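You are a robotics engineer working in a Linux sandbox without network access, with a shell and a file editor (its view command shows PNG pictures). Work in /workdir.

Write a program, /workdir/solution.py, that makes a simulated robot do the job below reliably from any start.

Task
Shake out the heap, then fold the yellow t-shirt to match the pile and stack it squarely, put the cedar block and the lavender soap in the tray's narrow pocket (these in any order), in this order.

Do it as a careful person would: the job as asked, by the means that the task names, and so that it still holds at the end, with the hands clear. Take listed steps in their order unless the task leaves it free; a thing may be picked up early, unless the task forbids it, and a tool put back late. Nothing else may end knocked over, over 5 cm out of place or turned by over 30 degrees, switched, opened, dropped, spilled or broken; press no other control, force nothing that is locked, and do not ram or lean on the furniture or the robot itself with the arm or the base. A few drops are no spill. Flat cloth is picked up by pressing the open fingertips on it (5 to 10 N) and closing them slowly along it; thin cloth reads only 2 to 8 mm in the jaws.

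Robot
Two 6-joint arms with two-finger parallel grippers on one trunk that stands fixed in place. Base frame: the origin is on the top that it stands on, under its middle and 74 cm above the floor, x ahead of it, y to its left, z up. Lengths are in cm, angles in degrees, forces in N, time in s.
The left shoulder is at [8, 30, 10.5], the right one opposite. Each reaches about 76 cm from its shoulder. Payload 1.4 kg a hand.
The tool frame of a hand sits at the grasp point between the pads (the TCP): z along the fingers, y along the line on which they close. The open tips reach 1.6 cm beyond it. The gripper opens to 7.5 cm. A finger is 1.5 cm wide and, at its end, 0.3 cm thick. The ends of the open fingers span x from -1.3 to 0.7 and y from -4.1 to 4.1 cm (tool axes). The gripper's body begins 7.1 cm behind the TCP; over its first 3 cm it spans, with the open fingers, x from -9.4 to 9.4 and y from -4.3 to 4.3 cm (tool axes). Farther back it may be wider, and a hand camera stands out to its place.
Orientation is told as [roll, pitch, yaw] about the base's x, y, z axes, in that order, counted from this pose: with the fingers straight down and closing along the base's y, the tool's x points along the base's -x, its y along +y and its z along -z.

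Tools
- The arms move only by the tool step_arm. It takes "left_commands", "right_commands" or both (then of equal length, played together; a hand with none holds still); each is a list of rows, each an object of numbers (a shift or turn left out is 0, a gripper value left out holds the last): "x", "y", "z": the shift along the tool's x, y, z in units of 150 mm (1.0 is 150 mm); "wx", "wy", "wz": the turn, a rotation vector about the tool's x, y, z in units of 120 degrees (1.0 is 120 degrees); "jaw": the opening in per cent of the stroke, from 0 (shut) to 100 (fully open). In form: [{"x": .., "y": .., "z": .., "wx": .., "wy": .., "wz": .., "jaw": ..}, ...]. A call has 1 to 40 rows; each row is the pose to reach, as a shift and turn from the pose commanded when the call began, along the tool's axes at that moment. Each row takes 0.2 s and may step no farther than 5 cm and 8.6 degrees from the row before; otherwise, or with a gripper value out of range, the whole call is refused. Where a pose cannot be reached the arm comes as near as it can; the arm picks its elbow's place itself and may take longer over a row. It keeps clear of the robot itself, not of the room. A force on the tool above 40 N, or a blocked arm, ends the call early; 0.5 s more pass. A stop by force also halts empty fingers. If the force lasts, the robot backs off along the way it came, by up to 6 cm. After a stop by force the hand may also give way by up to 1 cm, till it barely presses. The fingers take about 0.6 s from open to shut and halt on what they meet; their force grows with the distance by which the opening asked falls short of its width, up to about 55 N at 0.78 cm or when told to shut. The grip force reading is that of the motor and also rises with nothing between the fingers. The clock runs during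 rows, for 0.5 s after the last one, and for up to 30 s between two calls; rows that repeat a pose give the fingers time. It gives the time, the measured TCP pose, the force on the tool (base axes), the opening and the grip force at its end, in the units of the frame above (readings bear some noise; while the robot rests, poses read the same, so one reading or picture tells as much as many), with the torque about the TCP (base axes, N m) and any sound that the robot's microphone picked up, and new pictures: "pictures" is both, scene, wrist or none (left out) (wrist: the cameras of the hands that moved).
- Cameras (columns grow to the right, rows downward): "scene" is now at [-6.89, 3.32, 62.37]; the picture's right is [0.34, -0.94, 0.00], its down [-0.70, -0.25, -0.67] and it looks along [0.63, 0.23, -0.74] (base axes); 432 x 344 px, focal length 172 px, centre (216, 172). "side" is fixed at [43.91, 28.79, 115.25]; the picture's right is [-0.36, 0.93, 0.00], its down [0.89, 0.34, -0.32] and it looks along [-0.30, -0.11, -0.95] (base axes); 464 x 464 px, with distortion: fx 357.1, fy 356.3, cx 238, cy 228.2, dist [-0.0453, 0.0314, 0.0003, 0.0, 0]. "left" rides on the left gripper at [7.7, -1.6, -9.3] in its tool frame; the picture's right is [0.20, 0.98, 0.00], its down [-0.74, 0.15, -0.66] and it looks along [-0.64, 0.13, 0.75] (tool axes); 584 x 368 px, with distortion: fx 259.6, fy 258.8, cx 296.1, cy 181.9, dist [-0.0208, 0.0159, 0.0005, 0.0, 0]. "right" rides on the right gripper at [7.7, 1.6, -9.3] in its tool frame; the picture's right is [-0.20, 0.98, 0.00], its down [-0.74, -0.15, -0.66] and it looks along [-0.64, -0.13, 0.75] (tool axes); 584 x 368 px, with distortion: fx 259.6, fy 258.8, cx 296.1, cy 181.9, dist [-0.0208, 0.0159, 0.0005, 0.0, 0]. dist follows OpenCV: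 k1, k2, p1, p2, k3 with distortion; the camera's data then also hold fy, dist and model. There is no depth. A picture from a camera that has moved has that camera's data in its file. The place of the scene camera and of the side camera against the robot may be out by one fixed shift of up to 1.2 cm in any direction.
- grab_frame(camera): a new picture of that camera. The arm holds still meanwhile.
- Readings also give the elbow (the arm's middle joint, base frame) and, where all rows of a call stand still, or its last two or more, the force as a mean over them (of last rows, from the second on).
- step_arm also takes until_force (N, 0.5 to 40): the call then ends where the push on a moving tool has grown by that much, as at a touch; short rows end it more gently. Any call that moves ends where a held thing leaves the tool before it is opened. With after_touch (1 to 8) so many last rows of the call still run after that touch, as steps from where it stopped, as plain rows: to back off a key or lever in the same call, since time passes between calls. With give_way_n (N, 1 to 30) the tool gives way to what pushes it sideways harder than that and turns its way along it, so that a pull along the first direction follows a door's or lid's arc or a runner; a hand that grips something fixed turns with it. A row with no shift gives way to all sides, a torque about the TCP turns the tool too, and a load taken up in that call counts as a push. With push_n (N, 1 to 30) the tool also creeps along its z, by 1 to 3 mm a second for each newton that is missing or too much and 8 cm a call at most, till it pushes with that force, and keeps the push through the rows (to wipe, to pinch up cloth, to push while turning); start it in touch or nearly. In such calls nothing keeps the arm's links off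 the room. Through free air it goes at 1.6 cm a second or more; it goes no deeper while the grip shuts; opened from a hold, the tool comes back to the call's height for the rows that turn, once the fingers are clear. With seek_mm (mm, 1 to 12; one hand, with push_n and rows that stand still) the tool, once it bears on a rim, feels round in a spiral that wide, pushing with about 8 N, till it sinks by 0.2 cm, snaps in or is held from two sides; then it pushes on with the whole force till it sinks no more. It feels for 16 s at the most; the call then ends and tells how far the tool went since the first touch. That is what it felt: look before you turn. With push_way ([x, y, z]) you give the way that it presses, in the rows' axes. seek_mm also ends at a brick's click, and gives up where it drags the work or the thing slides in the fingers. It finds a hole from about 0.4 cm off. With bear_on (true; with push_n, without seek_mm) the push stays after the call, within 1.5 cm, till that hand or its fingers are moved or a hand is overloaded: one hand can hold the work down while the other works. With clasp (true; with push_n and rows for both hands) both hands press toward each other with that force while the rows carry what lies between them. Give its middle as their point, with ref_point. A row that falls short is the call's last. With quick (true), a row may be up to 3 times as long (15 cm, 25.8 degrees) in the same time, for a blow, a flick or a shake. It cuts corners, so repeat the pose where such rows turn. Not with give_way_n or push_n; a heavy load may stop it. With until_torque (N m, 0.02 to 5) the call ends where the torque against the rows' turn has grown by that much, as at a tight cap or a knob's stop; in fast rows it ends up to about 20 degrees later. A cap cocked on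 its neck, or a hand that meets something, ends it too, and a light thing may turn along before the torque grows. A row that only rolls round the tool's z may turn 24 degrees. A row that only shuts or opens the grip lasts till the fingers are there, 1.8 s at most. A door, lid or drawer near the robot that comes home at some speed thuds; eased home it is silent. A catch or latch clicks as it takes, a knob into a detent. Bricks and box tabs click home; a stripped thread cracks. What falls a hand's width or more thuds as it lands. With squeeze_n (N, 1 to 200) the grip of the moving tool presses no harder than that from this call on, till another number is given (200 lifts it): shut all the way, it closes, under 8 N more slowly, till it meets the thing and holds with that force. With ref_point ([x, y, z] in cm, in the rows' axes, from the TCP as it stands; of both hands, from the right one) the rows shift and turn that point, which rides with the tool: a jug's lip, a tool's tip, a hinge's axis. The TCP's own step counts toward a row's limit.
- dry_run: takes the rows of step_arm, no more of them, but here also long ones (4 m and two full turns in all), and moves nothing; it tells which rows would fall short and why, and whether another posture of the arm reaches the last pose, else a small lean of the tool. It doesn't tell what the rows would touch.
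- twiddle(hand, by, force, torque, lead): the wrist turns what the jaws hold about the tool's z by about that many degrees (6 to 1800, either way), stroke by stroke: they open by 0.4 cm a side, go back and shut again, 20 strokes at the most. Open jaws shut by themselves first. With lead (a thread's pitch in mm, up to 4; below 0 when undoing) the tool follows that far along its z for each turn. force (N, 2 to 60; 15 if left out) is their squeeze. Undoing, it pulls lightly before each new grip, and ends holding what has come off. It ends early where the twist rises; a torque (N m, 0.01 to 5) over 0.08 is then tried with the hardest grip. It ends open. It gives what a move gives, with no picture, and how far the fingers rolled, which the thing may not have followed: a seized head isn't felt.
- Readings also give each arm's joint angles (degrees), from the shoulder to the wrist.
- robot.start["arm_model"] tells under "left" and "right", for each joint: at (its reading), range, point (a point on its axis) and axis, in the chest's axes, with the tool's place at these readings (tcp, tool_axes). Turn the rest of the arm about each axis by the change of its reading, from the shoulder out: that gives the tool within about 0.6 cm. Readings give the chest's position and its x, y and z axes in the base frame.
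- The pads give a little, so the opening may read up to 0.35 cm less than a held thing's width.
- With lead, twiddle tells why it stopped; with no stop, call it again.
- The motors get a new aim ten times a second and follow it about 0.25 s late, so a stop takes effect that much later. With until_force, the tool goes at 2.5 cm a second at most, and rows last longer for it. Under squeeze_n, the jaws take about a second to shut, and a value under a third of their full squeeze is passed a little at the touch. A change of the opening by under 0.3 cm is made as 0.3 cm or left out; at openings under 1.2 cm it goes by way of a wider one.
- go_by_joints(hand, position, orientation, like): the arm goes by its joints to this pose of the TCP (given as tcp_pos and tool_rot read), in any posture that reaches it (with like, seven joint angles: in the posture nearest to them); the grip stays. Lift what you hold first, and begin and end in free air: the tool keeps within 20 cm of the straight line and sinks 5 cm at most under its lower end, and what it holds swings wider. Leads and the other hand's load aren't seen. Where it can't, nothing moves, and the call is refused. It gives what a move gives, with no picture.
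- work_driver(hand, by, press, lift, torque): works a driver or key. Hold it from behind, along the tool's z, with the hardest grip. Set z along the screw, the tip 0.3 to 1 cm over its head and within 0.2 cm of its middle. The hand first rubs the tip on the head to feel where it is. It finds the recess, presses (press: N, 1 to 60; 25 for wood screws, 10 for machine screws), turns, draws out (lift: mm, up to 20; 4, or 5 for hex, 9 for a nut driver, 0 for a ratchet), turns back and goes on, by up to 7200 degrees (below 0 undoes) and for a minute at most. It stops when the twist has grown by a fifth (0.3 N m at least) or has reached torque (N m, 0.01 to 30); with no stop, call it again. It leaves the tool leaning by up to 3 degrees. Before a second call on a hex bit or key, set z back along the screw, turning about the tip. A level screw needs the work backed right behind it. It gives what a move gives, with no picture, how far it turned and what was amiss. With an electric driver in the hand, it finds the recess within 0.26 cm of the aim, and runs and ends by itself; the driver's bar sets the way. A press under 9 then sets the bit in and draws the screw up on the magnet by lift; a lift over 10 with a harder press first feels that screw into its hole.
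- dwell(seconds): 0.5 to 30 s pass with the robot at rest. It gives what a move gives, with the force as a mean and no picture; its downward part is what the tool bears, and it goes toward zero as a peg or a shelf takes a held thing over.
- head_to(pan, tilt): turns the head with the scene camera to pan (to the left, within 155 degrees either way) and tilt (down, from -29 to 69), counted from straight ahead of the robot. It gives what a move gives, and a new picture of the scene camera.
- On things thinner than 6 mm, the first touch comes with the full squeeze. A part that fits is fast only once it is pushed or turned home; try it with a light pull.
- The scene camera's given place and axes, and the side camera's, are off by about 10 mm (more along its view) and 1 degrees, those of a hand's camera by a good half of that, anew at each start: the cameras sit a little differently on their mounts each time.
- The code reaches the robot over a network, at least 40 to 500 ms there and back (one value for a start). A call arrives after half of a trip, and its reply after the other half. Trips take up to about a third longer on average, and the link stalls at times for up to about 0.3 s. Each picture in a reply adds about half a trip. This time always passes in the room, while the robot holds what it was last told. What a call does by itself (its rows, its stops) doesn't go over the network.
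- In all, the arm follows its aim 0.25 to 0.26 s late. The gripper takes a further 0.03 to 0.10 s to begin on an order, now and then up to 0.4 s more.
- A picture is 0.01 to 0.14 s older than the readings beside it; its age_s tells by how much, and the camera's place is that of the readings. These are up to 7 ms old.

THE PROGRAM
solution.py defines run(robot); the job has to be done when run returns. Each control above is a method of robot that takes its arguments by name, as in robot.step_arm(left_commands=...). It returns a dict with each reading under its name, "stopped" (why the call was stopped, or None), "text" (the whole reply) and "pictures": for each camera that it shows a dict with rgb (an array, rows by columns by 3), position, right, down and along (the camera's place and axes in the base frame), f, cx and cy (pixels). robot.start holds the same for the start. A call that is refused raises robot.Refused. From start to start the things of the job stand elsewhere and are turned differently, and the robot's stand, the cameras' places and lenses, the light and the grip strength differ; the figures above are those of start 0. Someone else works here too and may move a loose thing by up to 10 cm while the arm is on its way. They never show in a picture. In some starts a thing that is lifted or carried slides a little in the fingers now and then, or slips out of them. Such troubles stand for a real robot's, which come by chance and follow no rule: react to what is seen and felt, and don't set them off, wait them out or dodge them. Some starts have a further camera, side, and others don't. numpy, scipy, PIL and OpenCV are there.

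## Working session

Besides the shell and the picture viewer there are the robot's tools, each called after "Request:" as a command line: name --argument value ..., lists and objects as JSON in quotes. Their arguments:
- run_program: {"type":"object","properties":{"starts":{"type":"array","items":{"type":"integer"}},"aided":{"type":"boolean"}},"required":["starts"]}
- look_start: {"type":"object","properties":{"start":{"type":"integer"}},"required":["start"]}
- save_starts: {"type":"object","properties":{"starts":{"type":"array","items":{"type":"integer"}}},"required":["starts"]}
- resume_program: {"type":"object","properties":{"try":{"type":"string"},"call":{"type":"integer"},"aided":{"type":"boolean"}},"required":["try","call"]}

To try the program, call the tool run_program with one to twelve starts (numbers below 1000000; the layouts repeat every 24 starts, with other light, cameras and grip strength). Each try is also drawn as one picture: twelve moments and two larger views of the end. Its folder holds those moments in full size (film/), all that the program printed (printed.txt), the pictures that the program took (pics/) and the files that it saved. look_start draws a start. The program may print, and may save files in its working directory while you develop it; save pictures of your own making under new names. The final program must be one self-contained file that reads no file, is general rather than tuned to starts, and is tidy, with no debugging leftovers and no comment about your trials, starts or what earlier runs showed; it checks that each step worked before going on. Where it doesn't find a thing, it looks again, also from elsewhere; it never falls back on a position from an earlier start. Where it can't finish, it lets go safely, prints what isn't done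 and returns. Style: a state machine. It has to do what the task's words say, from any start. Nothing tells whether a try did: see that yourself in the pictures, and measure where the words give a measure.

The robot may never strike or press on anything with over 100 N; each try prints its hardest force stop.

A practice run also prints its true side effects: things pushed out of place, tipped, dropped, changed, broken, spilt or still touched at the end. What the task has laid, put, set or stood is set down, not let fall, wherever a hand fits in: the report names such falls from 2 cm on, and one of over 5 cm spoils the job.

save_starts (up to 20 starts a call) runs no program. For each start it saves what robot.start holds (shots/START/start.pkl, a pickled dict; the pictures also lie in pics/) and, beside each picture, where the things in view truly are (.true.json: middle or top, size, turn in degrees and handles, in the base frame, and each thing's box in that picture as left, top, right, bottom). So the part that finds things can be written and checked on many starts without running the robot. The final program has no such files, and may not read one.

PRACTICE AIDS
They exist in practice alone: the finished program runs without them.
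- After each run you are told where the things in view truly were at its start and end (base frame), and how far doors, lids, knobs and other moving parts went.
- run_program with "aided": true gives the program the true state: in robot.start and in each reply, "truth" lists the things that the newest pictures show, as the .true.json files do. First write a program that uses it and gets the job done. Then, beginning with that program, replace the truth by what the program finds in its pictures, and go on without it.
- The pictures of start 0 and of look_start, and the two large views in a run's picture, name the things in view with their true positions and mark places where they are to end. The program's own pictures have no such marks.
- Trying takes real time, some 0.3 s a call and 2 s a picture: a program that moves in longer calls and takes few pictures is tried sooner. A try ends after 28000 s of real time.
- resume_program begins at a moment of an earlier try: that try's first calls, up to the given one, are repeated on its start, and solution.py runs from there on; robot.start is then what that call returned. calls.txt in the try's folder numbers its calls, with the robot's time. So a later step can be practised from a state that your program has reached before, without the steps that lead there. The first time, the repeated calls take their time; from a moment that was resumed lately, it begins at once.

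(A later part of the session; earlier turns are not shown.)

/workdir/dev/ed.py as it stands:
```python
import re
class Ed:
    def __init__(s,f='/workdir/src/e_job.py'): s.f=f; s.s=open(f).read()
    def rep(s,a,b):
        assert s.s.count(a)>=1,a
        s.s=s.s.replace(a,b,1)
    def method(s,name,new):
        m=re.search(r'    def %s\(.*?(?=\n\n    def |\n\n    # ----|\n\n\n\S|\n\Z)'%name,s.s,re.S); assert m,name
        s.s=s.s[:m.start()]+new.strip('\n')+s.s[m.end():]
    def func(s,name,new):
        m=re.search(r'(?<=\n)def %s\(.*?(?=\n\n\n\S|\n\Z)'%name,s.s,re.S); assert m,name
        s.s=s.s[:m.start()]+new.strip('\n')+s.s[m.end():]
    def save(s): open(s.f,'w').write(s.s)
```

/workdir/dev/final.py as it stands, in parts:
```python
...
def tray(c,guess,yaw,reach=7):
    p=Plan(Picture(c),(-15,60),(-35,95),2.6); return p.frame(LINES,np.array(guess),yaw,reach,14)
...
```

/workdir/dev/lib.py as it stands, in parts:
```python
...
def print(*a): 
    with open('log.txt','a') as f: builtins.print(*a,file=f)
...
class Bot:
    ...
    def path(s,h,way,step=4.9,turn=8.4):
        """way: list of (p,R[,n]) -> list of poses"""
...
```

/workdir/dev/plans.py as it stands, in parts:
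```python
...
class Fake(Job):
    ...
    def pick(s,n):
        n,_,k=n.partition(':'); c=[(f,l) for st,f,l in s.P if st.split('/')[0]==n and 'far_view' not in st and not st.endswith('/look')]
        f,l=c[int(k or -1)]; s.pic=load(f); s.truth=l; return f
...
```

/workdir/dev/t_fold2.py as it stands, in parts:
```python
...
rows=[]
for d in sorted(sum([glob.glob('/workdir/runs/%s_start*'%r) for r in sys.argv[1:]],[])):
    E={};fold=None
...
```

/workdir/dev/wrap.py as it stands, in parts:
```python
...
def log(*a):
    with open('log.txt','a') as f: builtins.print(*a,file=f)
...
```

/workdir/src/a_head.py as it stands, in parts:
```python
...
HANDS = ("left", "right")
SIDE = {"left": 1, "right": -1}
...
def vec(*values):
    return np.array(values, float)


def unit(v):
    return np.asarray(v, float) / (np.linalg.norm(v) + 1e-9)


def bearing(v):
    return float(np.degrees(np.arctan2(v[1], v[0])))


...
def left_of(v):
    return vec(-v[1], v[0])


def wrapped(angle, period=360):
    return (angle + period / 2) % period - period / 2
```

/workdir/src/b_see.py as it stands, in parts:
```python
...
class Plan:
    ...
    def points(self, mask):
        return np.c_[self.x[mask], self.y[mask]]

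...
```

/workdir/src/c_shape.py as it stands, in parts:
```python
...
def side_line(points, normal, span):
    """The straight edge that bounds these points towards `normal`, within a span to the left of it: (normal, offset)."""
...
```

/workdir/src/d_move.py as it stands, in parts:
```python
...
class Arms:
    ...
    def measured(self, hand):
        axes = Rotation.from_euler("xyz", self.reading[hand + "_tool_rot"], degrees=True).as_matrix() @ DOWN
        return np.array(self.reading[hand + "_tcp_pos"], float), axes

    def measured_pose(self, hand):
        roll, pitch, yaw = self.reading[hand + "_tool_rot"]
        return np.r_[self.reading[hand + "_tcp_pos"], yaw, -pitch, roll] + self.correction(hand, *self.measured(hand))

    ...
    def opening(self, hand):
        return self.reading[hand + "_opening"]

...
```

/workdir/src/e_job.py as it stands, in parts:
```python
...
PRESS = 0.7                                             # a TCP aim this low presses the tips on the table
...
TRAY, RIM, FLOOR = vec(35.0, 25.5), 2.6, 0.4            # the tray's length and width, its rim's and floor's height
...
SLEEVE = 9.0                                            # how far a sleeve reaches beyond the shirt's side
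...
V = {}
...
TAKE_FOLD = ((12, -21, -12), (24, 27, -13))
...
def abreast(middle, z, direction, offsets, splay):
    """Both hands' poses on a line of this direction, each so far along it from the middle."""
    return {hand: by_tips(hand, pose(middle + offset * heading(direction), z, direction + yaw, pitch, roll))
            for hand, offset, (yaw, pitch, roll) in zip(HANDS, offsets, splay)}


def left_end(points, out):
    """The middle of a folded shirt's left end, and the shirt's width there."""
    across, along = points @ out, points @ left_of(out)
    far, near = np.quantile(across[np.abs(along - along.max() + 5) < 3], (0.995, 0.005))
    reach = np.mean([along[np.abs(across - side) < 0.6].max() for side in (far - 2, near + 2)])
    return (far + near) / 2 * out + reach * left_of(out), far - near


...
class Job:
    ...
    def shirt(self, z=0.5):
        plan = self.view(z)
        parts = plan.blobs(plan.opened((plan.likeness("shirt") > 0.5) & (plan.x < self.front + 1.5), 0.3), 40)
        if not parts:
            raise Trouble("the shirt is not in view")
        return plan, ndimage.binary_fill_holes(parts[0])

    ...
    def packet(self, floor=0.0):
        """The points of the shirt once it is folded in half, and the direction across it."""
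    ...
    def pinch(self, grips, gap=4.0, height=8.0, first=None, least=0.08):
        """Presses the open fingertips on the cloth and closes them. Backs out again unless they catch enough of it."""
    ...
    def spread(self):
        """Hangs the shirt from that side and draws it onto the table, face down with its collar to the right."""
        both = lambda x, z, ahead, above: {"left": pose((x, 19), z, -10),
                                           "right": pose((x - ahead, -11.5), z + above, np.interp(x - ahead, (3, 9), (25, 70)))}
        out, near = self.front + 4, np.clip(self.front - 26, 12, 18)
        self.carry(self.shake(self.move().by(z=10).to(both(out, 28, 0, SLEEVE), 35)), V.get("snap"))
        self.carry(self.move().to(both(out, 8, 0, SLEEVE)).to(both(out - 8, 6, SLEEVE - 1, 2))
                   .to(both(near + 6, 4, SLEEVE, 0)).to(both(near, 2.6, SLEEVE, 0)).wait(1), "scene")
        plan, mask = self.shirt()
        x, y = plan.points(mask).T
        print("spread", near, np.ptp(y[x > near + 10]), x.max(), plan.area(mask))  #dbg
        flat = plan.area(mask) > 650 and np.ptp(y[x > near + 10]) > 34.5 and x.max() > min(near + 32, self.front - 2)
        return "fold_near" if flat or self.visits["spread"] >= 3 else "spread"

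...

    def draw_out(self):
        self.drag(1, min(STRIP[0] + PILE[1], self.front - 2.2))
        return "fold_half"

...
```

View /workdir/out/a.png

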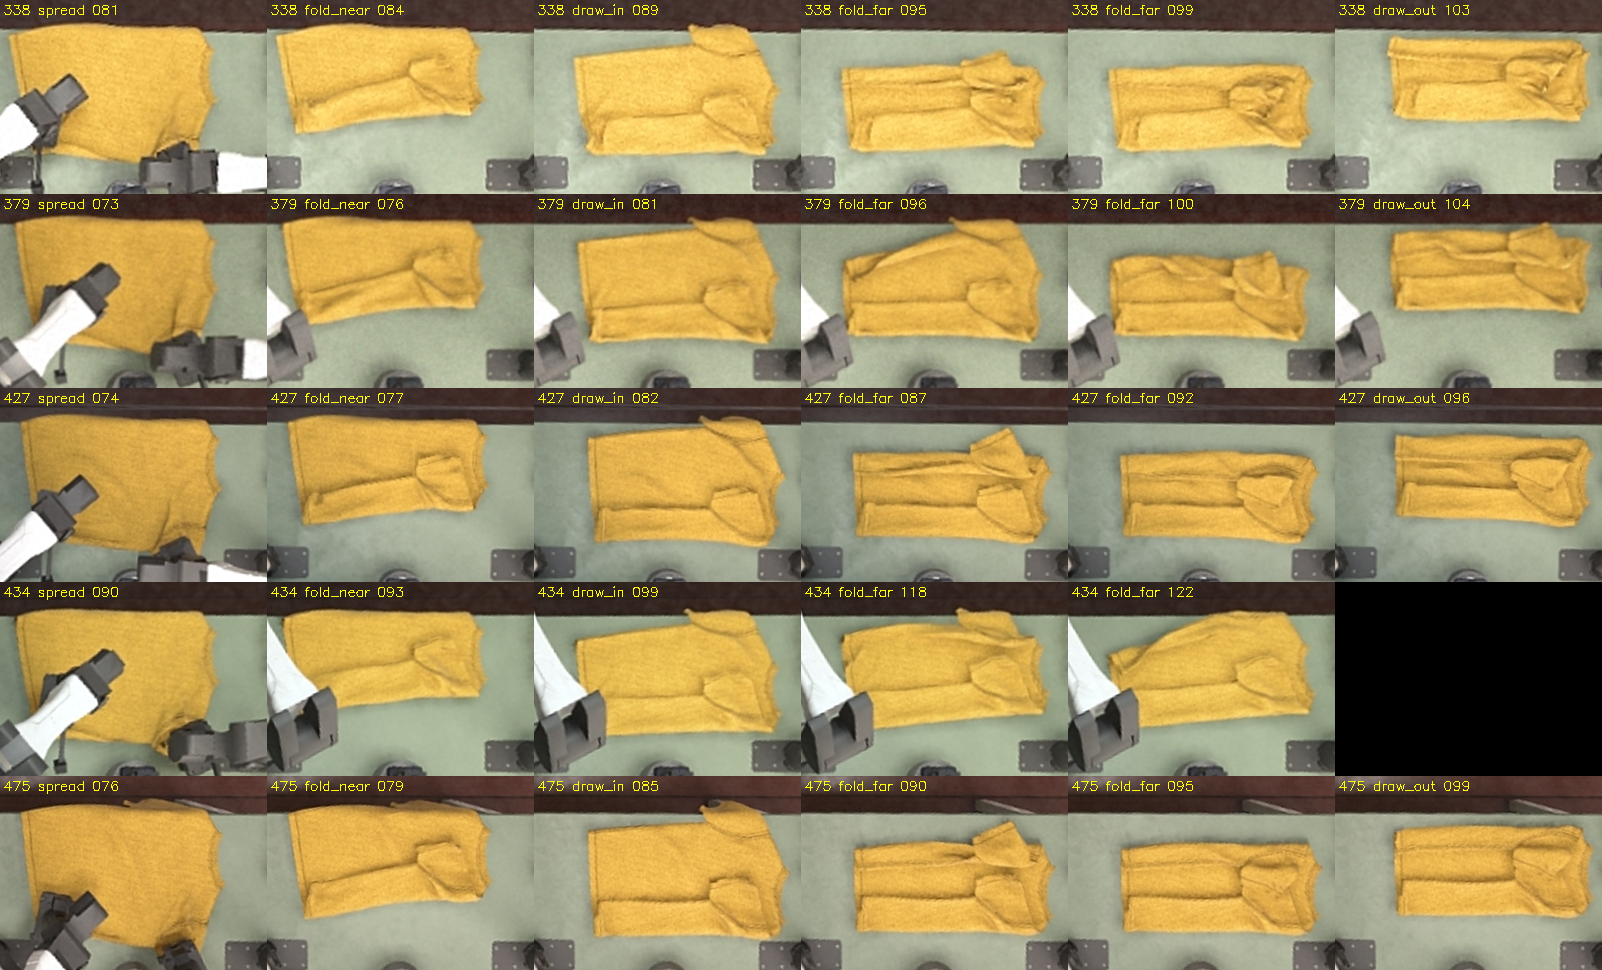

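```bash
cd /workdir/dev; cat > t_geo.py <<'EOF'
from plans import *
import ast
def tr(l):
    t=ast.literal_eval(l.strip()); return np.array(t[0]),np.array(t[2])
for d in sorted(sum([glob.glob('/workdir/runs/%s_start*'%r) for r in sys.argv[1:]],[])):
    rs=d.split('/')[-1].replace('_start','_')
    try:
        j=Fake(rs); j.pick('spread'); C,_=tr(j.truth); hw=np.linalg.norm(C[0]-C[1])
        j.pick('draw_out'); C,N=tr(j.truth); plan,mask=j.shirt(1.0)
    except Exception as e: print(rs,'x'); continue
    P=plan.points(mask)
    near, far = side_line(P, vec(-1, 0), (-14, 16))[0], side_line(P, vec(1, 0), (-16, 14))[0]
    out=unit(far-near); al=left_of(out); a=P@al; c=P@out; lo,hi=np.quantile(a,(.002,.998))
    sd=lambda l,h: np.quantile(c[(a>l)&(a<h)],(.005,.995))
    s1,s2,s3=sd(lo+5,lo+12),sd(lo+18,lo+24),sd(hi-5,hi)
    print(rs,'front %.0f hem %.1f | len %.1f widths %.1f %.1f %.1f | neck off %.1f | hem flaps near %.1f far %.1f'%(j.front,hw,hi-lo,np.ptp(s1),np.ptp(s2),np.ptp(s3),N[:2]@out-s1.mean(),C[0,:2]@out-s3[0],s3[1]-C[1,:2]@out))
EOF
python3 t_geo.py 044 046
```

```text
044_386 x
044_388 front 47 hem 25.0 | len 42.1 widths 18.0 18.3 18.8 | neck off 0.3 | hem flaps near 6.2 far 3.7
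044_392 front 52 hem 23.3 | len 42.6 widths 17.5 17.5 17.7 | neck off 0.6 | hem flaps near 7.1 far 2.3
044_396 front 52 hem 24.7 | len 42.0 widths 18.0 17.8 17.2 | neck off 0.5 | hem flaps near 7.8 far 3.4
044_399 front 47 hem 24.8 | len 42.2 widths 17.8 17.5 17.4 | neck off 0.7 | hem flaps near 7.1 far 3.6
044_401 front 52 hem 23.1 | len 42.0 widths 18.0 17.3 16.7 | neck off 0.0 | hem flaps near 8.2 far 4.0
044_418 front 47 hem 24.4 | len 42.0 widths 17.6 17.5 17.9 | neck off 0.1 | hem flaps near 7.5 far 3.6
044_421 front 52 hem 23.1 | len 42.2 widths 17.8 18.1 18.8 | neck off -0.2 | hem flaps near 8.5 far 0.4
044_422 front 52 hem 23.0 | len 42.7 widths 17.7 17.8 18.5 | neck off 0.4 | hem flaps near 2.3 far 1.9
044_424 front 47 hem 23.5 | len 41.8 widths 17.7 17.5 17.1 | neck off -0.2 | hem flaps near 8.5 far 3.8
044_426 front 47 hem 23.6 | len 41.2 widths 17.5 17.5 17.3 | neck off 1.3 | hem flaps near 8.7 far 3.8
044_427 front 37 hem 25.0 | len 42.3 widths 19.0 18.5 17.8 | neck off 0.9 | hem flaps near 7.7 far 4.6
046_432 front 52 hem 21.8 | len 43.4 widths 17.3 17.8 18.1 | neck off 1.4 | hem flaps near 7.0 far 2.7
046_434 x
046_436 front 47 hem 24.7 | len 42.2 widths 18.3 17.8 16.8 | neck off -0.1 | hem flaps near 7.7 far 4.2
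046_438 front 42 hem 23.4 | len 42.3 widths 17.8 18.3 17.8 | neck off 0.5 | hem flaps near 8.5 far 2.5
046_441 front 52 hem 22.9 | len 42.5 widths 17.3 17.8 17.5 | neck off 1.1 | hem flaps near 6.5 far 1.5
046_445 front 52 hem 22.9 | len 42.5 widths 17.8 17.2 16.9 | neck off 0.6 | hem flaps near 7.7 far 3.6
046_457 front 52 hem 24.2 | len 43.0 widths 17.1 17.7 17.8 | neck off 1.6 | hem flaps near 6.5 far 2.2
046_459 front 52 hem 22.8 | len 42.5 widths 18.3 18.3 17.4 | neck off -0.1 | hem flaps near 6.3 far 2.4
046_461 front 47 hem 24.7 | len 43.2 widths 17.1 17.0 17.8 | neck off 1.3 | hem flaps near 5.1 far 3.4
046_463 front 47 hem 23.4 | len 42.4 widths 17.8 18.0 17.2 | neck off 0.6 | hem flaps near 6.5 far 1.6
046_467 front 52 hem 23.8 | len 42.1 widths 17.2 17.2 17.0 | neck off 0.9 | hem flaps near 6.4 far 3.1
046_475 front 37 hem 24.6 | len 41.5 widths 18.5 18.8 18.0 | neck off -0.5 | hem flaps near 8.0 far 3.7
```

```bash
cd /workdir/dev; rm -f ../out/a.png; S=5.6 X=13,43 Y=-25,17 Z=5.5 N=6 python3 states.py 046 shift_tray,stack 432 436 438 441 445 457 459 461 463 467 475; grep -h "^square\|^near\|^fold \[" ../runs/046_start{432,436,438,441,445,457,459,461,463,467,475}/log.txt | sed 's/array//g; s/\([0-9]\.[0-9]\)[0-9]*/\1/g' | cut -c1-170
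```

```text
fold [28.2  -6.2] 18.6 -3.8 22.6
near [ 27.8  -3.7 -91.        ] [28.4 -7.0]
fold [27.7  -1.7] 18.1 -5.9 20.3
square [-10.1  11.9] [-11.6   9. ] [([-11.8,   9. ]), ([-11.5,   8.3]), ([-10.3,   7.5])] [([-10.6,  11.4]), ([-8.8, 10.8]), ([-8.6, 12.1])]
fold [27.8 -6.2] 18.4 -2.1 21.4
near [ 27.4  -4.3 -93.        ] [27.8 -7.5]
fold [28.0 -0.9] 17.9 -5.0 21.0
square [-10.9  12. ] [-10.2   9.5] [([-10. ,   9.5]), ([-10.1,   9.2]), ([-10.2,   9.1])] [([-11.3,  11.6]), ([-10.1,  11.4]), ([-9.9, 12.3])]
fold [29.7 -6.0] 19.3 -9.3 21.7
near [ 27.4  -4.0 -92.        ] [28.4  -7.2]
fold [28.7 -1.6] 18.3 -3.1 21.1
square [-11.2  12.1] [-9.7 10.1] [([-9.5, 10.4]), ([-9.6,  9.6]), ([-9.7,  9.4])] [([-11.5,  10.8]), ([-10.7,  11.1]), ([-10.1,  12.4])]
fold [28.3  -6.3] 18.3 -4.7 20.5
near [ 27.7  -3.4 -90.5       ] [28.2 -6.6]
fold [28.0 -1.0] 16.2 0.8 20.6
square [-10.  12.] [-10.5   9.7] [([-8.5,  9.7]), ([-10.5,   9.5]), ([-9.8,  8.9])] [([-9.8, 12. ]), ([-9.1, 11.4]), ([-8.5, 12. ])]
fold [29.0 -6.6] 18.6 -5.4 21.5
fold [29.3 -6.7] 18.2 -7.6 21.2
near [ 27.5   -4.1 -92.5       ] [28.0 -7.3]
fold [28.4 -0.6] 17.8 -3.1 20.4
square [-11.   11.8] [-8.9  9.8] [([-8.9, 10. ]), ([-8.6,  9.2]), ([-9. ,  8.6])] [([-11.4,  10.9]), ([-10.4,  11.1]), ([-10.2,  12.1])]
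fold [27.5  -5.6] 18.7 0.3 21.7
near [ 27.4   -4.1 -92.        ] [27.8 -7.3]
fold [28.0 -1.5] 18.7 0.3 20.5
square [-11.1  12.1] [-10.3  10.3] [([-9.9, 10.4]), ([-10.4,   9.9]), ([-9.9,  8.7])] [([-11. ,  10.8]), ([-10.7,  11.2]), ([-9.2, 12.3])]
fold [27.9 -6.3] 19.1 -2.3 21.6
near [ 27.7   -4.2 -92.        ] [28.6 -7.5]
fold [29.2  -1.6] 18.4 -5.7 20.5
square [-11.1  12.1] [-9.1 11. ] [([-9.1, 10.7]), ([-8.9, 10.9]), ([-8.9,  9.9])] [([-11.3,  11. ]), ([-10. ,  11.5]), ([-9.9, 12.3])]
fold [27.9 -6.7] 18.5 -6.1 21.1
near [ 27.6  -3.8 -91.        ] [28.2 -7.1]
fold [28.0 -1.8] 17.8 -2.5 20.2
square [-11.5  11.8] [-9.1 10.4] [([-8.6, 10.6]), ([-8.8,  9.7]), ([-9.1,  8.6])] [([-11.5,  10. ]), ([-10.8,  10.4]), ([-9.9, 12. ])]
fold [27.5 -6.0] 18.3 -3.3 21.5
near [ 27.7  -3.7 -92.        ] [28.2 -6.9]
fold [28.6 -1.2] 17.3 -3.4 20.6
near [ 27.7  -3.7 -92.        ] [28.2 -6.9]
fold [28.6 -1.2] 16.8 -4.3 20.8
near [ 27.8  -3.7 -92.        ] [28.3 -6.9]
fold [28.5 -1.5] 17.0 -4.6 20.7
square [-11.3  11.6] [-9.3 10.3] [([-8.5, 10.5]), ([-9.3, 10.2]), ([-9.1,  9.3])] [([-11.5,  10.8]), ([-11.1,  10.6]), ([-10.9,  11.6])]
fold [28.3 -4.7] 17.9 -3.8 21.9
near [ 27.5  -4.3 -92.        ] [27.9 -7.5]
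fold [27.7   -2.8] 17.5 -4.1 20.2
square [-11.8  11.7] [-8.9 10.4] [([-7.8, 10.6]), ([-8.7,  9.9]), ([-9. ,  8.8])] [([-11.9,  10.2]), ([-11.3,  11. ]), ([-10.3,  12. ])]
fold [24.8 -5.2] 19.7 -0.3 20.7
fold [24.7 -5.5 ] 19.5 -0.2 20.7
fold [24.8 -5.7] 19.5 -0.8 20.8
near [ 27.7  -3.7 -92.        ] [28.2 -7.0]
fold [28.7 -1.0] 19.4 -2.8 20.6
square [-10.8  11.8] [-10.6  10.2] [([-10.4,   9.9]), ([-10.6,  10.2]), ([-10.6,  10.1])] [([-11.5,  11. ]), ([-10. ,  11.2]), ([-10.2,  12.1])]
```

View /workdir/out/a.png

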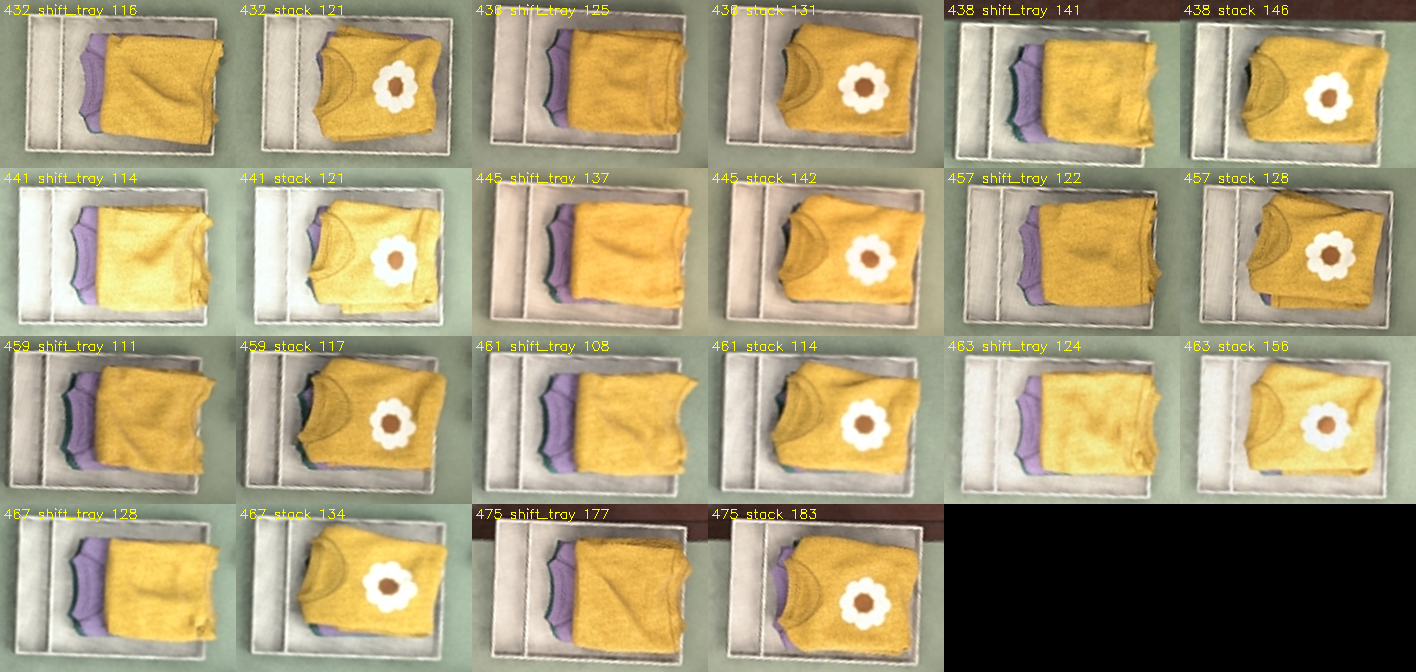

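```bash
cd /workdir/dev; grep -n "draw_up" ../runs/046_start475/log.txt | cut -c1-330 | sed -n '1,9p;20,34p'; grep -B3 -A8 "STOP" ../runs/046_start445/log.txt | cut -c1-300; for s in 438 463 457; do grep -B5 "caught too little" ../runs/046_start$s/log.txt | grep "pinch\|caught" | cut -c1-200; done
```

```text
127:[104] head draw_up/find_tray/view/look t=251.2 real=1806
133:[106] step draw_up/take_fold/pinch t=255.0 real=1812 | l [32.1,-5.7,6.0] [-13,20,12] F[1,-1,2] o3.69 g0 | r [13.9,-3.2,5.8] [-17,-27,26] F[0,0,0] o3.66 g0
136:[107] step draw_up/take_fold/pinch t=256.0 real=1815 | l [32.2,-5.7,5.0] [-13,20,12] F[-1,0,0] o3.69 g0 | r [13.9,-3.2,5.8] [-17,-27,26] F[0,1,2] o3.66 g0
139:[108] step draw_up/take_fold/pinch t=257.0 real=1822 | l [32.2,-5.8,4.0] [-13,20,12] F[0,0,1] o3.69 g0 | r [13.9,-3.2,5.8] [-17,-27,26] F[1,0,1] o3.66 g0
141:[109] step draw_up/take_fold/pinch t=259.8 real=1845 | l [37.4,4.5,13.4] [-19,15,10] F[7,-3,2] o3.69 g0 | r [19.8,-13.5,10.9] [-20,-28,27] F[0,3,1] o3.66 g0
142:draw_up: the fingers caught too little cloth
156:[120] step draw_up/take_fold/pinch t=274.7 real=1864 | l [32.1,-6.0,5.5] [-13,20,12] F[4,-3,2] o3.69 g0 | r [13.8,-3.4,5.6] [-17,-27,26] F[0,1,1] o3.66 g0
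159:[121] step draw_up/take_fold/pinch t=275.7 real=1869 | l [32.0,-6.0,4.5] [-13,20,12] F[2,-1,1] o3.69 g0 | r [13.8,-3.4,5.6] [-17,-27,26] F[0,0,0] o3.66 g0
162:[122] step draw_up/take_fold/pinch t=276.7 real=1880 | l [32.0,-6.0,3.6] [-13,20,12] F[2,-1,2] o3.69 g0 | r [13.8,-3.4,5.6] [-17,-27,26] F[0,0,1] o3.66 g0
203:[142] step draw_up/take_fold/pinch t=303.6 real=2086 | l [31.6,-7.0,3.0] [-15,23,11] F[-2,1,3] o0.62 g39 | r [14.3,-3.9,2.4] [-19,-27,27] F[0,0,6] o0.5 g52
206:[143] step draw_up/take_fold/pinch t=304.6 real=2101 | l [31.6,-7.0,3.1] [-15,23,11] F[-2,0,4] o0.62 g40 | r [14.3,-3.9,2.4] [-19,-27,27] F[0,1,6] o0.5 g52
209:[144] step draw_up/take_fold/pinch t=305.6 real=2122 | l [31.7,-7.0,3.0] [-15,23,11] F[-3,2,4] o0.62 g39 | r [14.3,-3.9,2.4] [-19,-27,27] F[-1,1,6] o0.5 g52
212:[145] step draw_up/follow/carry t=309.8 real=2199 | l [36.4,21.0,7.9] [-25,11,0] F[-1,-1,1] o0.59 g38 | r [19.4,21.3,9.4] [30,-28,1] F[1,-4,0] o0.47 g52
214:[146] step draw_up/aside t=314.8 real=2237 | l [24.2,42.6,15.0] [0,0,1] F[2,0,2] o3.01 g0 | r [23.4,-43.3,13.6] [0,0,2] F[-1,2,-2] o2.98 g0
216:[148] go_b draw_up/aside t=316.4 real=2240 | r [23.6,-43.0,14.7] [0,0,3] F[-2,0,-2] o2.98 g0
[44] step take_hem/grip_pose t=88.4 real=424 | l [24.0,42.7,14.8] [0,0,4] F[-2,-1,-1] o5.03 g0
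corner [ 42.00266982 -13.02127779] -43.602163979808104 [ 40.77162193 -11.84887807   0.7        -88.60216398  30.
  -6.        ]
[46] step take_hem/pinch t=91.7 real=461 STOP:stopped in row 14 (left hand): the force on the tool passed its limit at 40 N (the readings are from after the stop); the commanded pose is now the measured one | l [40.3,-12.0,2.9] [-7,-29,-85] F[-1,2,1] o4.01 g0
[47] step take_hem/pinch t=95.3 real=496 | l [33.9,19.2,13.7] [0,0,-42] F[2,-1,0] o4.01 g0
take_hem: the fingers caught too little cloth
[48] step recover t=97.0 real=510 | l [33.9,19.3,13.6] [0,0,-42] F[2,-1,0] o6.53 g0
[49] step recover/retreat t=97.8 real=516 | l [33.6,19.4,14.6] [-1,0,-42] F[-2,0,-3] o6.53 g0
[50] step recover/retreat t=99.0 real=529 | l [33.8,29.7,14.8] [0,0,-41] F[6,-1,2] o6.53 g0
[51] step recover/retreat t=100.2 real=543 | l [24.2,42.8,14.9] [0,0,2] F[3,2,2] o6.53 g0
[52] go_b recover/retreat t=101.0 real=551 | l [24.1,42.8,14.8] [0,1,2] F[2,2,1] o6.53 g0
   shirt [[[42.3,-13.6,0.3],[43.8,17.9,1.1],[20.2,27.0,1.0],[16.7,-16.3,9.2]],'neck',[12.1,5.6,0.2],'open',0.72,'top',11.4]
[56] step draw_in/drag/pinch t=117.2 real=824 | l [20.6,20.6,1.9] [-8,0,6] F[-1,0,14] o0.39 g56 | r [25.6,-17.2,1.8] [7,-1,8] F[0,0,10] o0.3 g8
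[57] step draw_in/drag/pinch t=118.8 real=849 | r [25.1,-17.4,2.2] [6,0,8] F[0,0,-1] o0.27 g6
[58] step draw_in/drag/pinch t=121.5 real=877 | l [19.9,21.3,8.3] [-6,1,6] F[1,1,-1] o3.99 g0 | r [25.1,-17.5,8.1] [6,1,9] F[0,-1,-1] o3.96 g0
draw_in: the fingers caught too little cloth
[74] step fold_far/pinch t=155.8 real=1151 | l [30.9,17.8,1.7] [-6,0,-90] F[0,0,8] o0.24 g56 | r [40.1,-13.1,1.9] [4,0,92] F[1,1,5] o0.21 g10
[75] step fold_far/pinch t=157.4 real=1171 | r [39.5,-13.5,2.5] [6,1,92] F[-2,-1,-1] o0.21 g9
[76] step fold_far/pinch t=159.9 real=1197 | l [30.9,18.0,8.2] [-6,1,-90] F[-1,0,-1] o4.02 g0 | r [39.6,-13.4,8.0] [7,1,92] F[0,0,-1] o4.02 g0
fold_far: the fingers caught too little cloth
[53] step draw_in/drag/pinch t=122.6 real=831 | l [24.4,21.8,1.8] [-6,-1,8] F[0,2,14] o0.38 g51 | r [27.2,-17.4,1.7] [6,0,6] F[1,-1,10] o0.3 g6
[54] step draw_in/drag/pinch t=124.2 real=848 | r [27.0,-17.3,2.2] [6,0,6] F[1,-1,-1] o0.27 g5
[55] step draw_in/drag/pinch t=126.9 real=877 | l [23.7,21.8,8.2] [-6,1,7] F[-1,0,-2] o3.97 g0 | r [26.9,-17.5,7.9] [6,1,6] F[0,0,-1] o3.97 g0
draw_in: the fingers caught too little cloth
[110] step stack/take_fold/pinch t=264.7 real=1943 | l [36.3,-1.4,6.8] [-16,21,10] F[2,0,6] o0.57 g51 | r [20.0,-0.0,7.2] [-18,-28,23] F[-2,1,10] o0.19 g51
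[111] step stack/take_fold/pinch t=268.0 real=1991 | l [41.1,8.9,17.0] [-25,6,8] F[-4,0,-3] o3.67 g0 | r [25.2,-10.3,15.4] [-19,-27,22] F[1,3,3] o3.7 g0
stack: the fingers caught too little cloth
[122] step stack/take_fold/pinch t=283.4 real=2072 | l [36.1,-1.6,6.7] [-16,22,9] F[4,-1,7] o0.57 g51 | r [19.8,0.4,7.1] [-17,-28,22] F[-3,-1,12] o0.19 g51
[123] step stack/take_fold/pinch t=286.3 real=2114 | l [41.3,8.8,17.1] [-25,5,8] F[-1,0,-1] o3.67 g0 | r [25.3,-10.0,15.6] [-18,-27,21] F[0,3,3] o3.67 g0
stack: the fingers caught too little cloth
[61] step draw_out/drag/pinch t=142.3 real=999 | l [32.1,16.9,1.9] [-8,-1,3] F[2,1,8] o0.29 g51 | r [33.2,-23.3,1.8] [8,-1,-1] F[-1,0,9] o0.43 g15
[62] step draw_out/drag/pinch t=144.0 real=1020 | r [32.7,-23.4,2.2] [7,0,-1] F[0,1,-2] o0.29 g8
[63] step draw_out/drag/pinch t=146.6 real=1047 | l [31.5,17.3,8.2] [-6,1,4] F[-2,0,-2] o3.98 g0 | r [32.5,-23.7,8.0] [7,1,-1] F[0,0,-2] o3.98 g0
draw_out: the fingers caught too little cloth
```

```bash
cd /workdir/dev; grep -h "^[a-z_]*: " ../runs/03[5-9]_start*/log.txt ../runs/04*_start*/log.txt | sort | uniq -c | sort -rn; grep -l "slipped" ../runs/04*_start*/log.txt ../runs/03[5-9]_start*/log.txt; grep -B12 "did not go into" ../runs/044_start401/log.txt | cut -c1-200; cat probe_sol.py | head -50
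```

```text
     27 shake_out: the fingers caught no cloth
      9 draw_up: the hands did not get to the shirt
      8 clear_area: the fingers missed the soap
      7 shake_out: the hands did not get to the shirt
      7 draw_up: the fingers caught too little cloth
      7 clear_area: the fingers missed the block
      6 stack: the fingers caught too little cloth
      6 hand_over: the block is no longer where it was
      5 hand_over: the fingers missed the soap
      5 draw_out: the fingers caught too little cloth
      4 stack: the fingers caught no cloth
      4 hand_over: the soap is not in view
      4 fold_half: the fingers caught too little cloth
      4 fetch_tray: the tray did not follow
      4 draw_in: the fingers caught too little cloth
      4 clear_area: the soap is not in view
      3 stow: the fingers missed the block
      3 return_tray: the fingers did not get round the tray's rim
      3 hand_over: the fingers missed the block
      3 fold_far: the hands did not get to the shirt
      3 fold_far: the fingers caught too little cloth
      3 draw_up: the fingers caught no cloth
      3 draw_in: the shirt is not in view
      2 take_left_sleeve: the hands did not get to the shirt
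      2 take_left_sleeve: the fingers caught too little cloth
      2 stow: the block did not go into the pocket
      2 spread: the fingers caught no cloth
      1 take_hem: the fingers caught too little cloth
      1 stow: the soap did not go into the pocket
      1 stow: the fingers missed the soap
      1 stow: a thing slipped from the left hand
      1 spread: the hands did not get to the shirt
      1 spread: a hand fell short of its way
      1 shake_out: a hand fell short of its way
      1 hand_over: a thing slipped from the right hand
      1 fold_far: the fingers caught no cloth
      1 fold_far: a hand fell short of its way
      1 clear_area: a thing slipped from the right hand
../runs/040_start289/log.txt
../runs/041_start367/log.txt
../runs/035_start41/log.txt
[163] step stow/take t=359.6 real=2594 | l [27.1,3.0,2.7] [-1,-15,-4] F[0,0,3] o4.93 g35
[164] step stow/bring t=365.5 real=2607 | l [13.6,70.5,7.7] [0,-14,-8] F[-1,-4,-1] o4.9 g34
[165] step stow/bring t=367.3 real=2611 | l [13.6,70.8,4.1] [1,-14,-8] F[0,1,8] o4.9 g34
[166] step stow/bring t=369.2 real=2616 | l [13.6,70.4,7.0] [0,-14,-8] F[0,-1,-1] o4.9 g34
[167] step stow/bring t=371.1 real=2620 | l [14.6,70.8,4.0] [1,-15,-8] F[0,2,7] o4.9 g34
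[168] step stow/bring t=373.0 real=2626 | l [14.7,70.4,7.0] [0,-14,-8] F[-1,-2,-2] o4.9 g34
[169] step stow/bring t=375.0 real=2634 | l [12.6,70.8,4.0] [1,-15,-8] F[1,4,9] o4.9 g34
[170] step stow/bring t=376.9 real=2640 | l [12.7,70.5,6.9] [-1,-15,-8] F[0,-2,-2] o4.9 g35
[171] step stow/bring t=381.2 real=2648 | l [26.9,30.0,7.1] [0,-15,-43] F[-2,0,-1] o4.9 g34
[173] step stow/put/bring t=384.4 real=2654 | l [27.4,2.7,3.0] [-1,-15,-8] F[1,0,4] o4.9 g34
[174] step stow/put/let_go/aside t=388.1 real=2659 | l [24.0,43.0,14.7] [1,0,-4] F[-2,-1,-2] o6.9 g0
   shirt [[[26.1,65.2,5.5],[28.5,72.1,5.4],[29.6,62.7,6.5],[30.1,71.0,6.3]],'neck',[22.6,68.6,4.8],'open',0.28,'top',8.6]
stow: the block did not go into the pocket
"""as solution.py: dry-runs the recorded mock paths in /workdir/out/rec/*.pkl"""
import sys; sys.path.insert(0,'/workdir/dev')
from wrap import *
import pickle
from scipy.spatial.transform import Rotation as Rot
@safe
def run(robot):
    G,R=load(robot,side=False); job=G['Job'](robot); job.survey(); A=job.arms; H=G['HANDS']
    files=sorted(glob.glob('/workdir/out/rec/*.pkl'))[number()//24%4::4]
    for f in files:
        rec=pickle.load(open(f,'rb')); P=np.array([[r[1][k][0] for k in(0,1)] for r in rec]); Q=np.array([[r[1][k][1] for k in(0,1)] for r in rec])
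        home=np.flatnonzero(np.abs(P-[(24,42,15),(24,-42,15)]).max((1,2))<0.2)
        segs=[]
        for a,b in zip(home,home[1:]):
            run=np.r_[0,np.cumsum(np.linalg.norm(np.diff(P[a:b+1],axis=0),axis=2).max(1))]; n=int(run[-1]//230)+1
            cuts=a+np.searchsorted(run,np.linspace(0,run[-1],n+1)); cuts[-1]=b; segs+=[(max(c-1,a),d) for c,d in zip(cuts,cuts[1:])]
        for a,b in segs:
            if b-a<4: continue
            F=np.c_[P.reshape(len(P),-1),15*Q.reshape(len(Q),-1)]; idx=list(range(a,b+1))
            while len(idx)>41:
                X=F[idx]; d=X[2:]-X[:-2]; e=X[1:-1]-X[:-2]; t=np.clip((e*d).sum(1)/((d*d).sum(1)+1e-9),0,1)
                idx.pop(1+int(np.linalg.norm(e-t[:,None]*d,axis=1).argmin()))
            idx=idx[1:]
            try: t=robot.dry_run(**{h+'_commands':[G['row_between'](A.aim[h],(P[i,k],Q[i,k])) for i in idx] for k,h in enumerate(H)})['text']
            except robot.Refused as e: log(f[-14:],rec[a+3][0],'refused',str(e)[:100]); continue
            if 'fall short' in t:
                import re
                for l in t.split('\n'):
                    m=re.search(r'(left|right).*?row (\d+)',l)
                    if m:
                        i=idx[int(m[2])-1]; k=H.index(m[1]); log(f[-14:],rec[i][0],P[i,k].round(1),Rot.from_matrix(Q[i,k]@G['DOWN']).as_euler('ZYX',degrees=True).round()*(1,-1,1),l[:230].replace('hand would fall short','').replace('the arm would meet',''))
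    log('done')
```

```bash
cd /workdir/dev; cat > /tmp/e4.py <<'EOF'
import sys; sys.path.insert(0,'/workdir/dev')
from ed import Ed
e=Ed()
e.method('holds','''
    def holds(self, hand, least=0.08):
        return self.arms.opening(hand) > least and self.arms.reading[hand + "_finger_force"] > 3
''')
e.rep('''# Here the first numbers are the way along and across the pile from its middle, and the height counts from its top.
ROLL_OVER = ((-14, -0.7, 3.8, (3, -18, -18), (6, 28, 16)),
             (-25, -1.0, 8, (0, -10, -24), (0, 30, 30)),
             (-26.5, -1.0, 12, (0, 0, -28), (0, 30, 30)),
             (-20, -0.8, 12.5, (0, -8, -30), (0, 30, 20)),
             (-12, -0.6, 11.5, (0, -10, -30), (0, 30, 15)),
             (0, -0.4, 8, (-12, 0, -30), (-3, 23, 8)),
             (9.1, -0.4, 4.2, (-20, 8, -30), (-8, 11, 4)))''',
'''# Here a row begins with the way along and across the pile from its middle, the height over it, and a turn that makes
# up for the cloth that wraps round the left hand's slanting fingers.
ROLL_OVER = ((-14, -0.8, 3.8, 0, (3, -18, -18), (6, 28, 16)),
             (-25, -1.3, 8, 0, (0, -10, -24), (0, 30, 30)),
             (-26.5, -1.3, 12, 0, (0, 0, -28), (0, 30, 30)),
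             (-20, -1.0, 12.5, 1, (0, -8, -30), (0, 30, 20)),
             (-12, -0.7, 11.5, 2, (0, -10, -30), (0, 30, 15)),
             (0, -0.3, 8, 4, (-16, 0, -30), (-7, 23, 8)),
             (8.9, -0.1, 4.2, 5, (-25, 8, -30), (-13, 11, 4)))''')
e.rep('''PILE_TOP + z, self.tray[2] + 90, offsets, splay)
                     for ahead, across, z, *splay in V.get("roll", ROLL_OVER)])''','''PILE_TOP + z, self.tray[2] + 90 + turn * V.get("turn", 1), offsets, splay)
                     for ahead, across, z, turn, *splay in ROLL_OVER])''')
e.method('take_fold','''
    def take_fold(self, floor=0.0):
        """Pinches all layers near the ends of the last fold; gives its middle, its direction and the hands' offsets on it."""
        points, out = self.packet(floor)
        middle, width = left_end(points, out)
        offsets = max(width / 2, 9.1) * vec(1, -1) - V.get("insets", (2.5, -1.4))
        middle -= (V.get("bite", 0.6) + 0.25 * min(self.tries, 2)) * left_of(out)
        print("fold", middle, width, bearing(out), np.ptp(points @ left_of(out)))  #dbg
        ways = []
        for lean in (0, -5, -10):
            grips = abreast(middle, floor + PRESS - 0.3 * (floor > 0), bearing(out), offsets, vec(*TAKE_FOLD) + (0, lean, 0))
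            grips["right"][:2] -= V.get("extra", 0.65) * left_of(out)
            ways.append({hand: [grip + (5, 10 * SIDE[hand], 11.5 + 1.5 * SIDE[hand], 0, 0, 0), grip + (0, 0, 6, 0, 0, 0), grip]
                         for hand, grip in grips.items()})
        way = next(filter(self.arms.can_reach, ways), ways[0])
        print("lean", way["right"][-1])  #dbg
        self.pinch({hand: way[hand][-1] for hand in HANDS}, 3.7, 7, {hand: way[hand][0] for hand in HANDS}, least=0.3)
        return middle, bearing(out), offsets
''')
e.rep('self.front - 2.2))\n        return "fold_half"','self.front - 1.8))\n        return "fold_half"')
e.rep('zip(HANDS, (-1.2, SLEEVE - 1.2))','zip(HANDS, V.get("flaps", (-1.2, SLEEVE - 1.2)))')
e.rep('''self.arms.measured("left")[0][2] + FLOOR''','''self.arms.measured_pose("left")[2] + FLOOR''')
e.rep('''if self.arms.measured("left")[0][2] < floor + 0.9:''','''print("floor", self.arms.measured_pose("left")[2] - floor)  #dbg
            if self.arms.measured_pose("left")[2] < floor + 1.2:''')
e.save()
EOF
python3 /tmp/e4.py
cat > t_chk2.py <<'EOF'
from plans import *
for d in sorted(sum([glob.glob('/workdir/runs/%s_start*'%r) for r in sys.argv[1:]],[])):
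    rs=d.split('/')[-1].replace('_start','_'); s=rs
    try:
        j=Fake(rs); near=np.clip(j.front-26,12,18)
        j.pick('fold_near'); pl,m=j.shirt(); s+=' near %+.1f'%(pl.points(m)[:,0].min()-near)
        for st,way,x in (('draw_in',-1,np.clip(j.front-36,11.5,17)),('draw_out',1,min(36.9,j.front-2.2))):
            j.pick(st); pl,m=j.shirt(); P=pl.points(m)
            n,e=side_line(P, vec(way, 0), sorted(way * (P[:, 1].mean() + vec(-14, 14)))); s+=' | %s %+.1f %+.0f'%(st,way*e-x,wrapped(bearing(n),180))
        s+=' strip %.1f x %.1f'%tuple(np.ptp(P,axis=0))
        j.pick('fold_half'); P,o=j.packet(); s+=' | half %.1f x %.1f'%(np.ptp(P@o),np.ptp(P@left_of(o)))
        j.pick('draw_up'); pl,m=j.shirt(5.6); s+=' | up %s'%pl.points(m).mean(0).round(1)
        s+=re.sub(r'(\.\d)\d*',r'\1',[l for l in open(d+'/log.txt') if l.startswith('mid')][-1].split(']')[-3])
    except Exception as e: s+=' x'
    print(s)
EOF
python3 t_chk2.py 044 046
```

```text
044_386 x
044_388 near +3.2 | draw_in +0.3 -1 | draw_out -0.3 -1 strip 19.5 x 43.2 | half 20.1 x 21.1 | up [27.9 11.6] [ 28.5  17.8 -93.        
044_392 near +3.0 | draw_in -0.5 +1 | draw_out -0.0 -1 strip 18.5 x 43.8 | half 18.6 x 21.8 | up [28.9 11.9] [ 28.4  17.6 -91.5       
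044_396 near +2.5 | draw_in -0.1 +1 | draw_out +0.1 -0 strip 19.0 x 43.2 | half 19.1 x 21.0 | up [28.6 11.7] [ 28.7   18.6 -93.        
044_399 near +3.0 | draw_in +0.3 +1 | draw_out +0.3 -1 strip 18.5 x 43.5 | half 18.9 x 21.5 | up [28.8 12.1] [ 28.2  18.1 -93.        
044_401 near +2.2 | draw_in -1.1 +4 | draw_out +0.1 -1 strip 19.2 x 43.2 | half 18.8 x 20.7 | up [28.4 11.8] [ 28.1   18.9 -91.5       
044_418 near +2.5 | draw_in -0.0 -2 | draw_out -0.1 -0 strip 19.0 x 43.0 | half 19.3 x 22.0 | up [27.8 11.4] [ 28.4  19.3 -93.5       
044_421 near +1.8 | draw_in +0.1 +1 | draw_out +0.4 -1 strip 19.2 x 43.8 | half 19.8 x 21.8 | up [28.6 11.7] [ 28.7  18.0 -93.        
044_422 near +4.5 | draw_in +0.2 -1 | draw_out +0.3 +0 strip 19.0 x 44.0 | half 20.6 x 21.7 | up [28.  11.8] [ 28.1  18.4 -91.        
044_424 near +2.2 | draw_in -0.2 +0 | draw_out +0.3 -1 strip 18.2 x 43.0 | half 18.7 x 20.0 | up [28.8 12.3] [ 28.3  18.3 -92.        
044_426 near +2.8 | draw_in +0.2 +0 | draw_out +0.2 -1 strip 19.0 x 42.2 | half 19.5 x 21.5 | up [28.9 12. ] [ 28.7  19.0 -93.        
044_427 near +2.8 | draw_in -0.0 -0 | draw_out -0.4 -1 strip 20.0 x 43.5 | half 20.1 x 21.5 | up [28.6 11.8] [ 28.2  19.3 -91.5       
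046_432 near +3.2 | draw_in +0.1 +1 | draw_out +0.0 -1 strip 18.8 x 45.0 | half 19.2 x 22.7 | up [27.8 11.1] [ 28.3   18.5 -90.5       
046_434 near +3.5 | draw_in -0.3 +1 x
046_436 near +3.0 | draw_in +0.2 +0 | draw_out -0.1 -0 strip 18.5 x 43.5 | half 18.8 x 21.5 | up [28.7 11.4] [ 28.4  17.7 -91.5       
046_438 near +2.0 | draw_in -0.1 +0 | draw_out +0.1 +0 strip 19.0 x 43.5 | half 20.2 x 21.9 | up [29. 11.] [ 28.1  18.4 -92.        
046_441 near +3.5 | draw_in -0.1 +3 | draw_out -0.2 -1 strip 18.2 x 44.0 | half 18.6 x 20.5 | up [28.6 11.8] [ 28.6  18.3 -90.5       
046_445 near +3.0 | draw_in -0.2 +3 | draw_out -0.1 -0 strip 18.0 x 43.5 | half 19.3 x 21.5 | up [29.2 11. ] [ 28.8  17.2 -93.5       
046_457 near +3.0 | draw_in -0.7 +3 | draw_out -0.7 +0 strip 19.0 x 44.8 | half 19.3 x 21.6 | up [29.1 11.2] [ 28.3  18.1 -93.        
046_459 near +3.2 | draw_in -0.5 +2 | draw_out +0.1 -1 strip 18.8 x 43.5 | half 19.6 x 21.8 | up [29.1 12.1] [ 28.2   18.7 -91.5       
046_461 near +3.8 | draw_in +0.1 +1 | draw_out -0.3 -1 strip 18.5 x 44.5 | half 18.9 x 21.2 | up [28.9 11.5] [ 28.5  18.7  -90.5       
046_463 near +2.8 | draw_in +0.0 +0 | draw_out -0.2 -1 strip 19.0 x 43.8 | half 18.8 x 21.7 | up [28.9 11.4] [ 28.3   18.4 -91.5       
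046_467 near +3.8 | draw_in -0.1 +1 | draw_out +0.2 -1 strip 18.2 x 43.2 | half 18.3 x 22.0 | up [27.6 11.4] [ 27.8  19.2 -91.5       
046_475 near +2.8 | draw_in -0.3 +1 | draw_out -0.3 -0 strip 19.5 x 42.5 | half 20.4 x 20.8 | up [28.6 11.8] [ 28.3  18.5 -91.        
```

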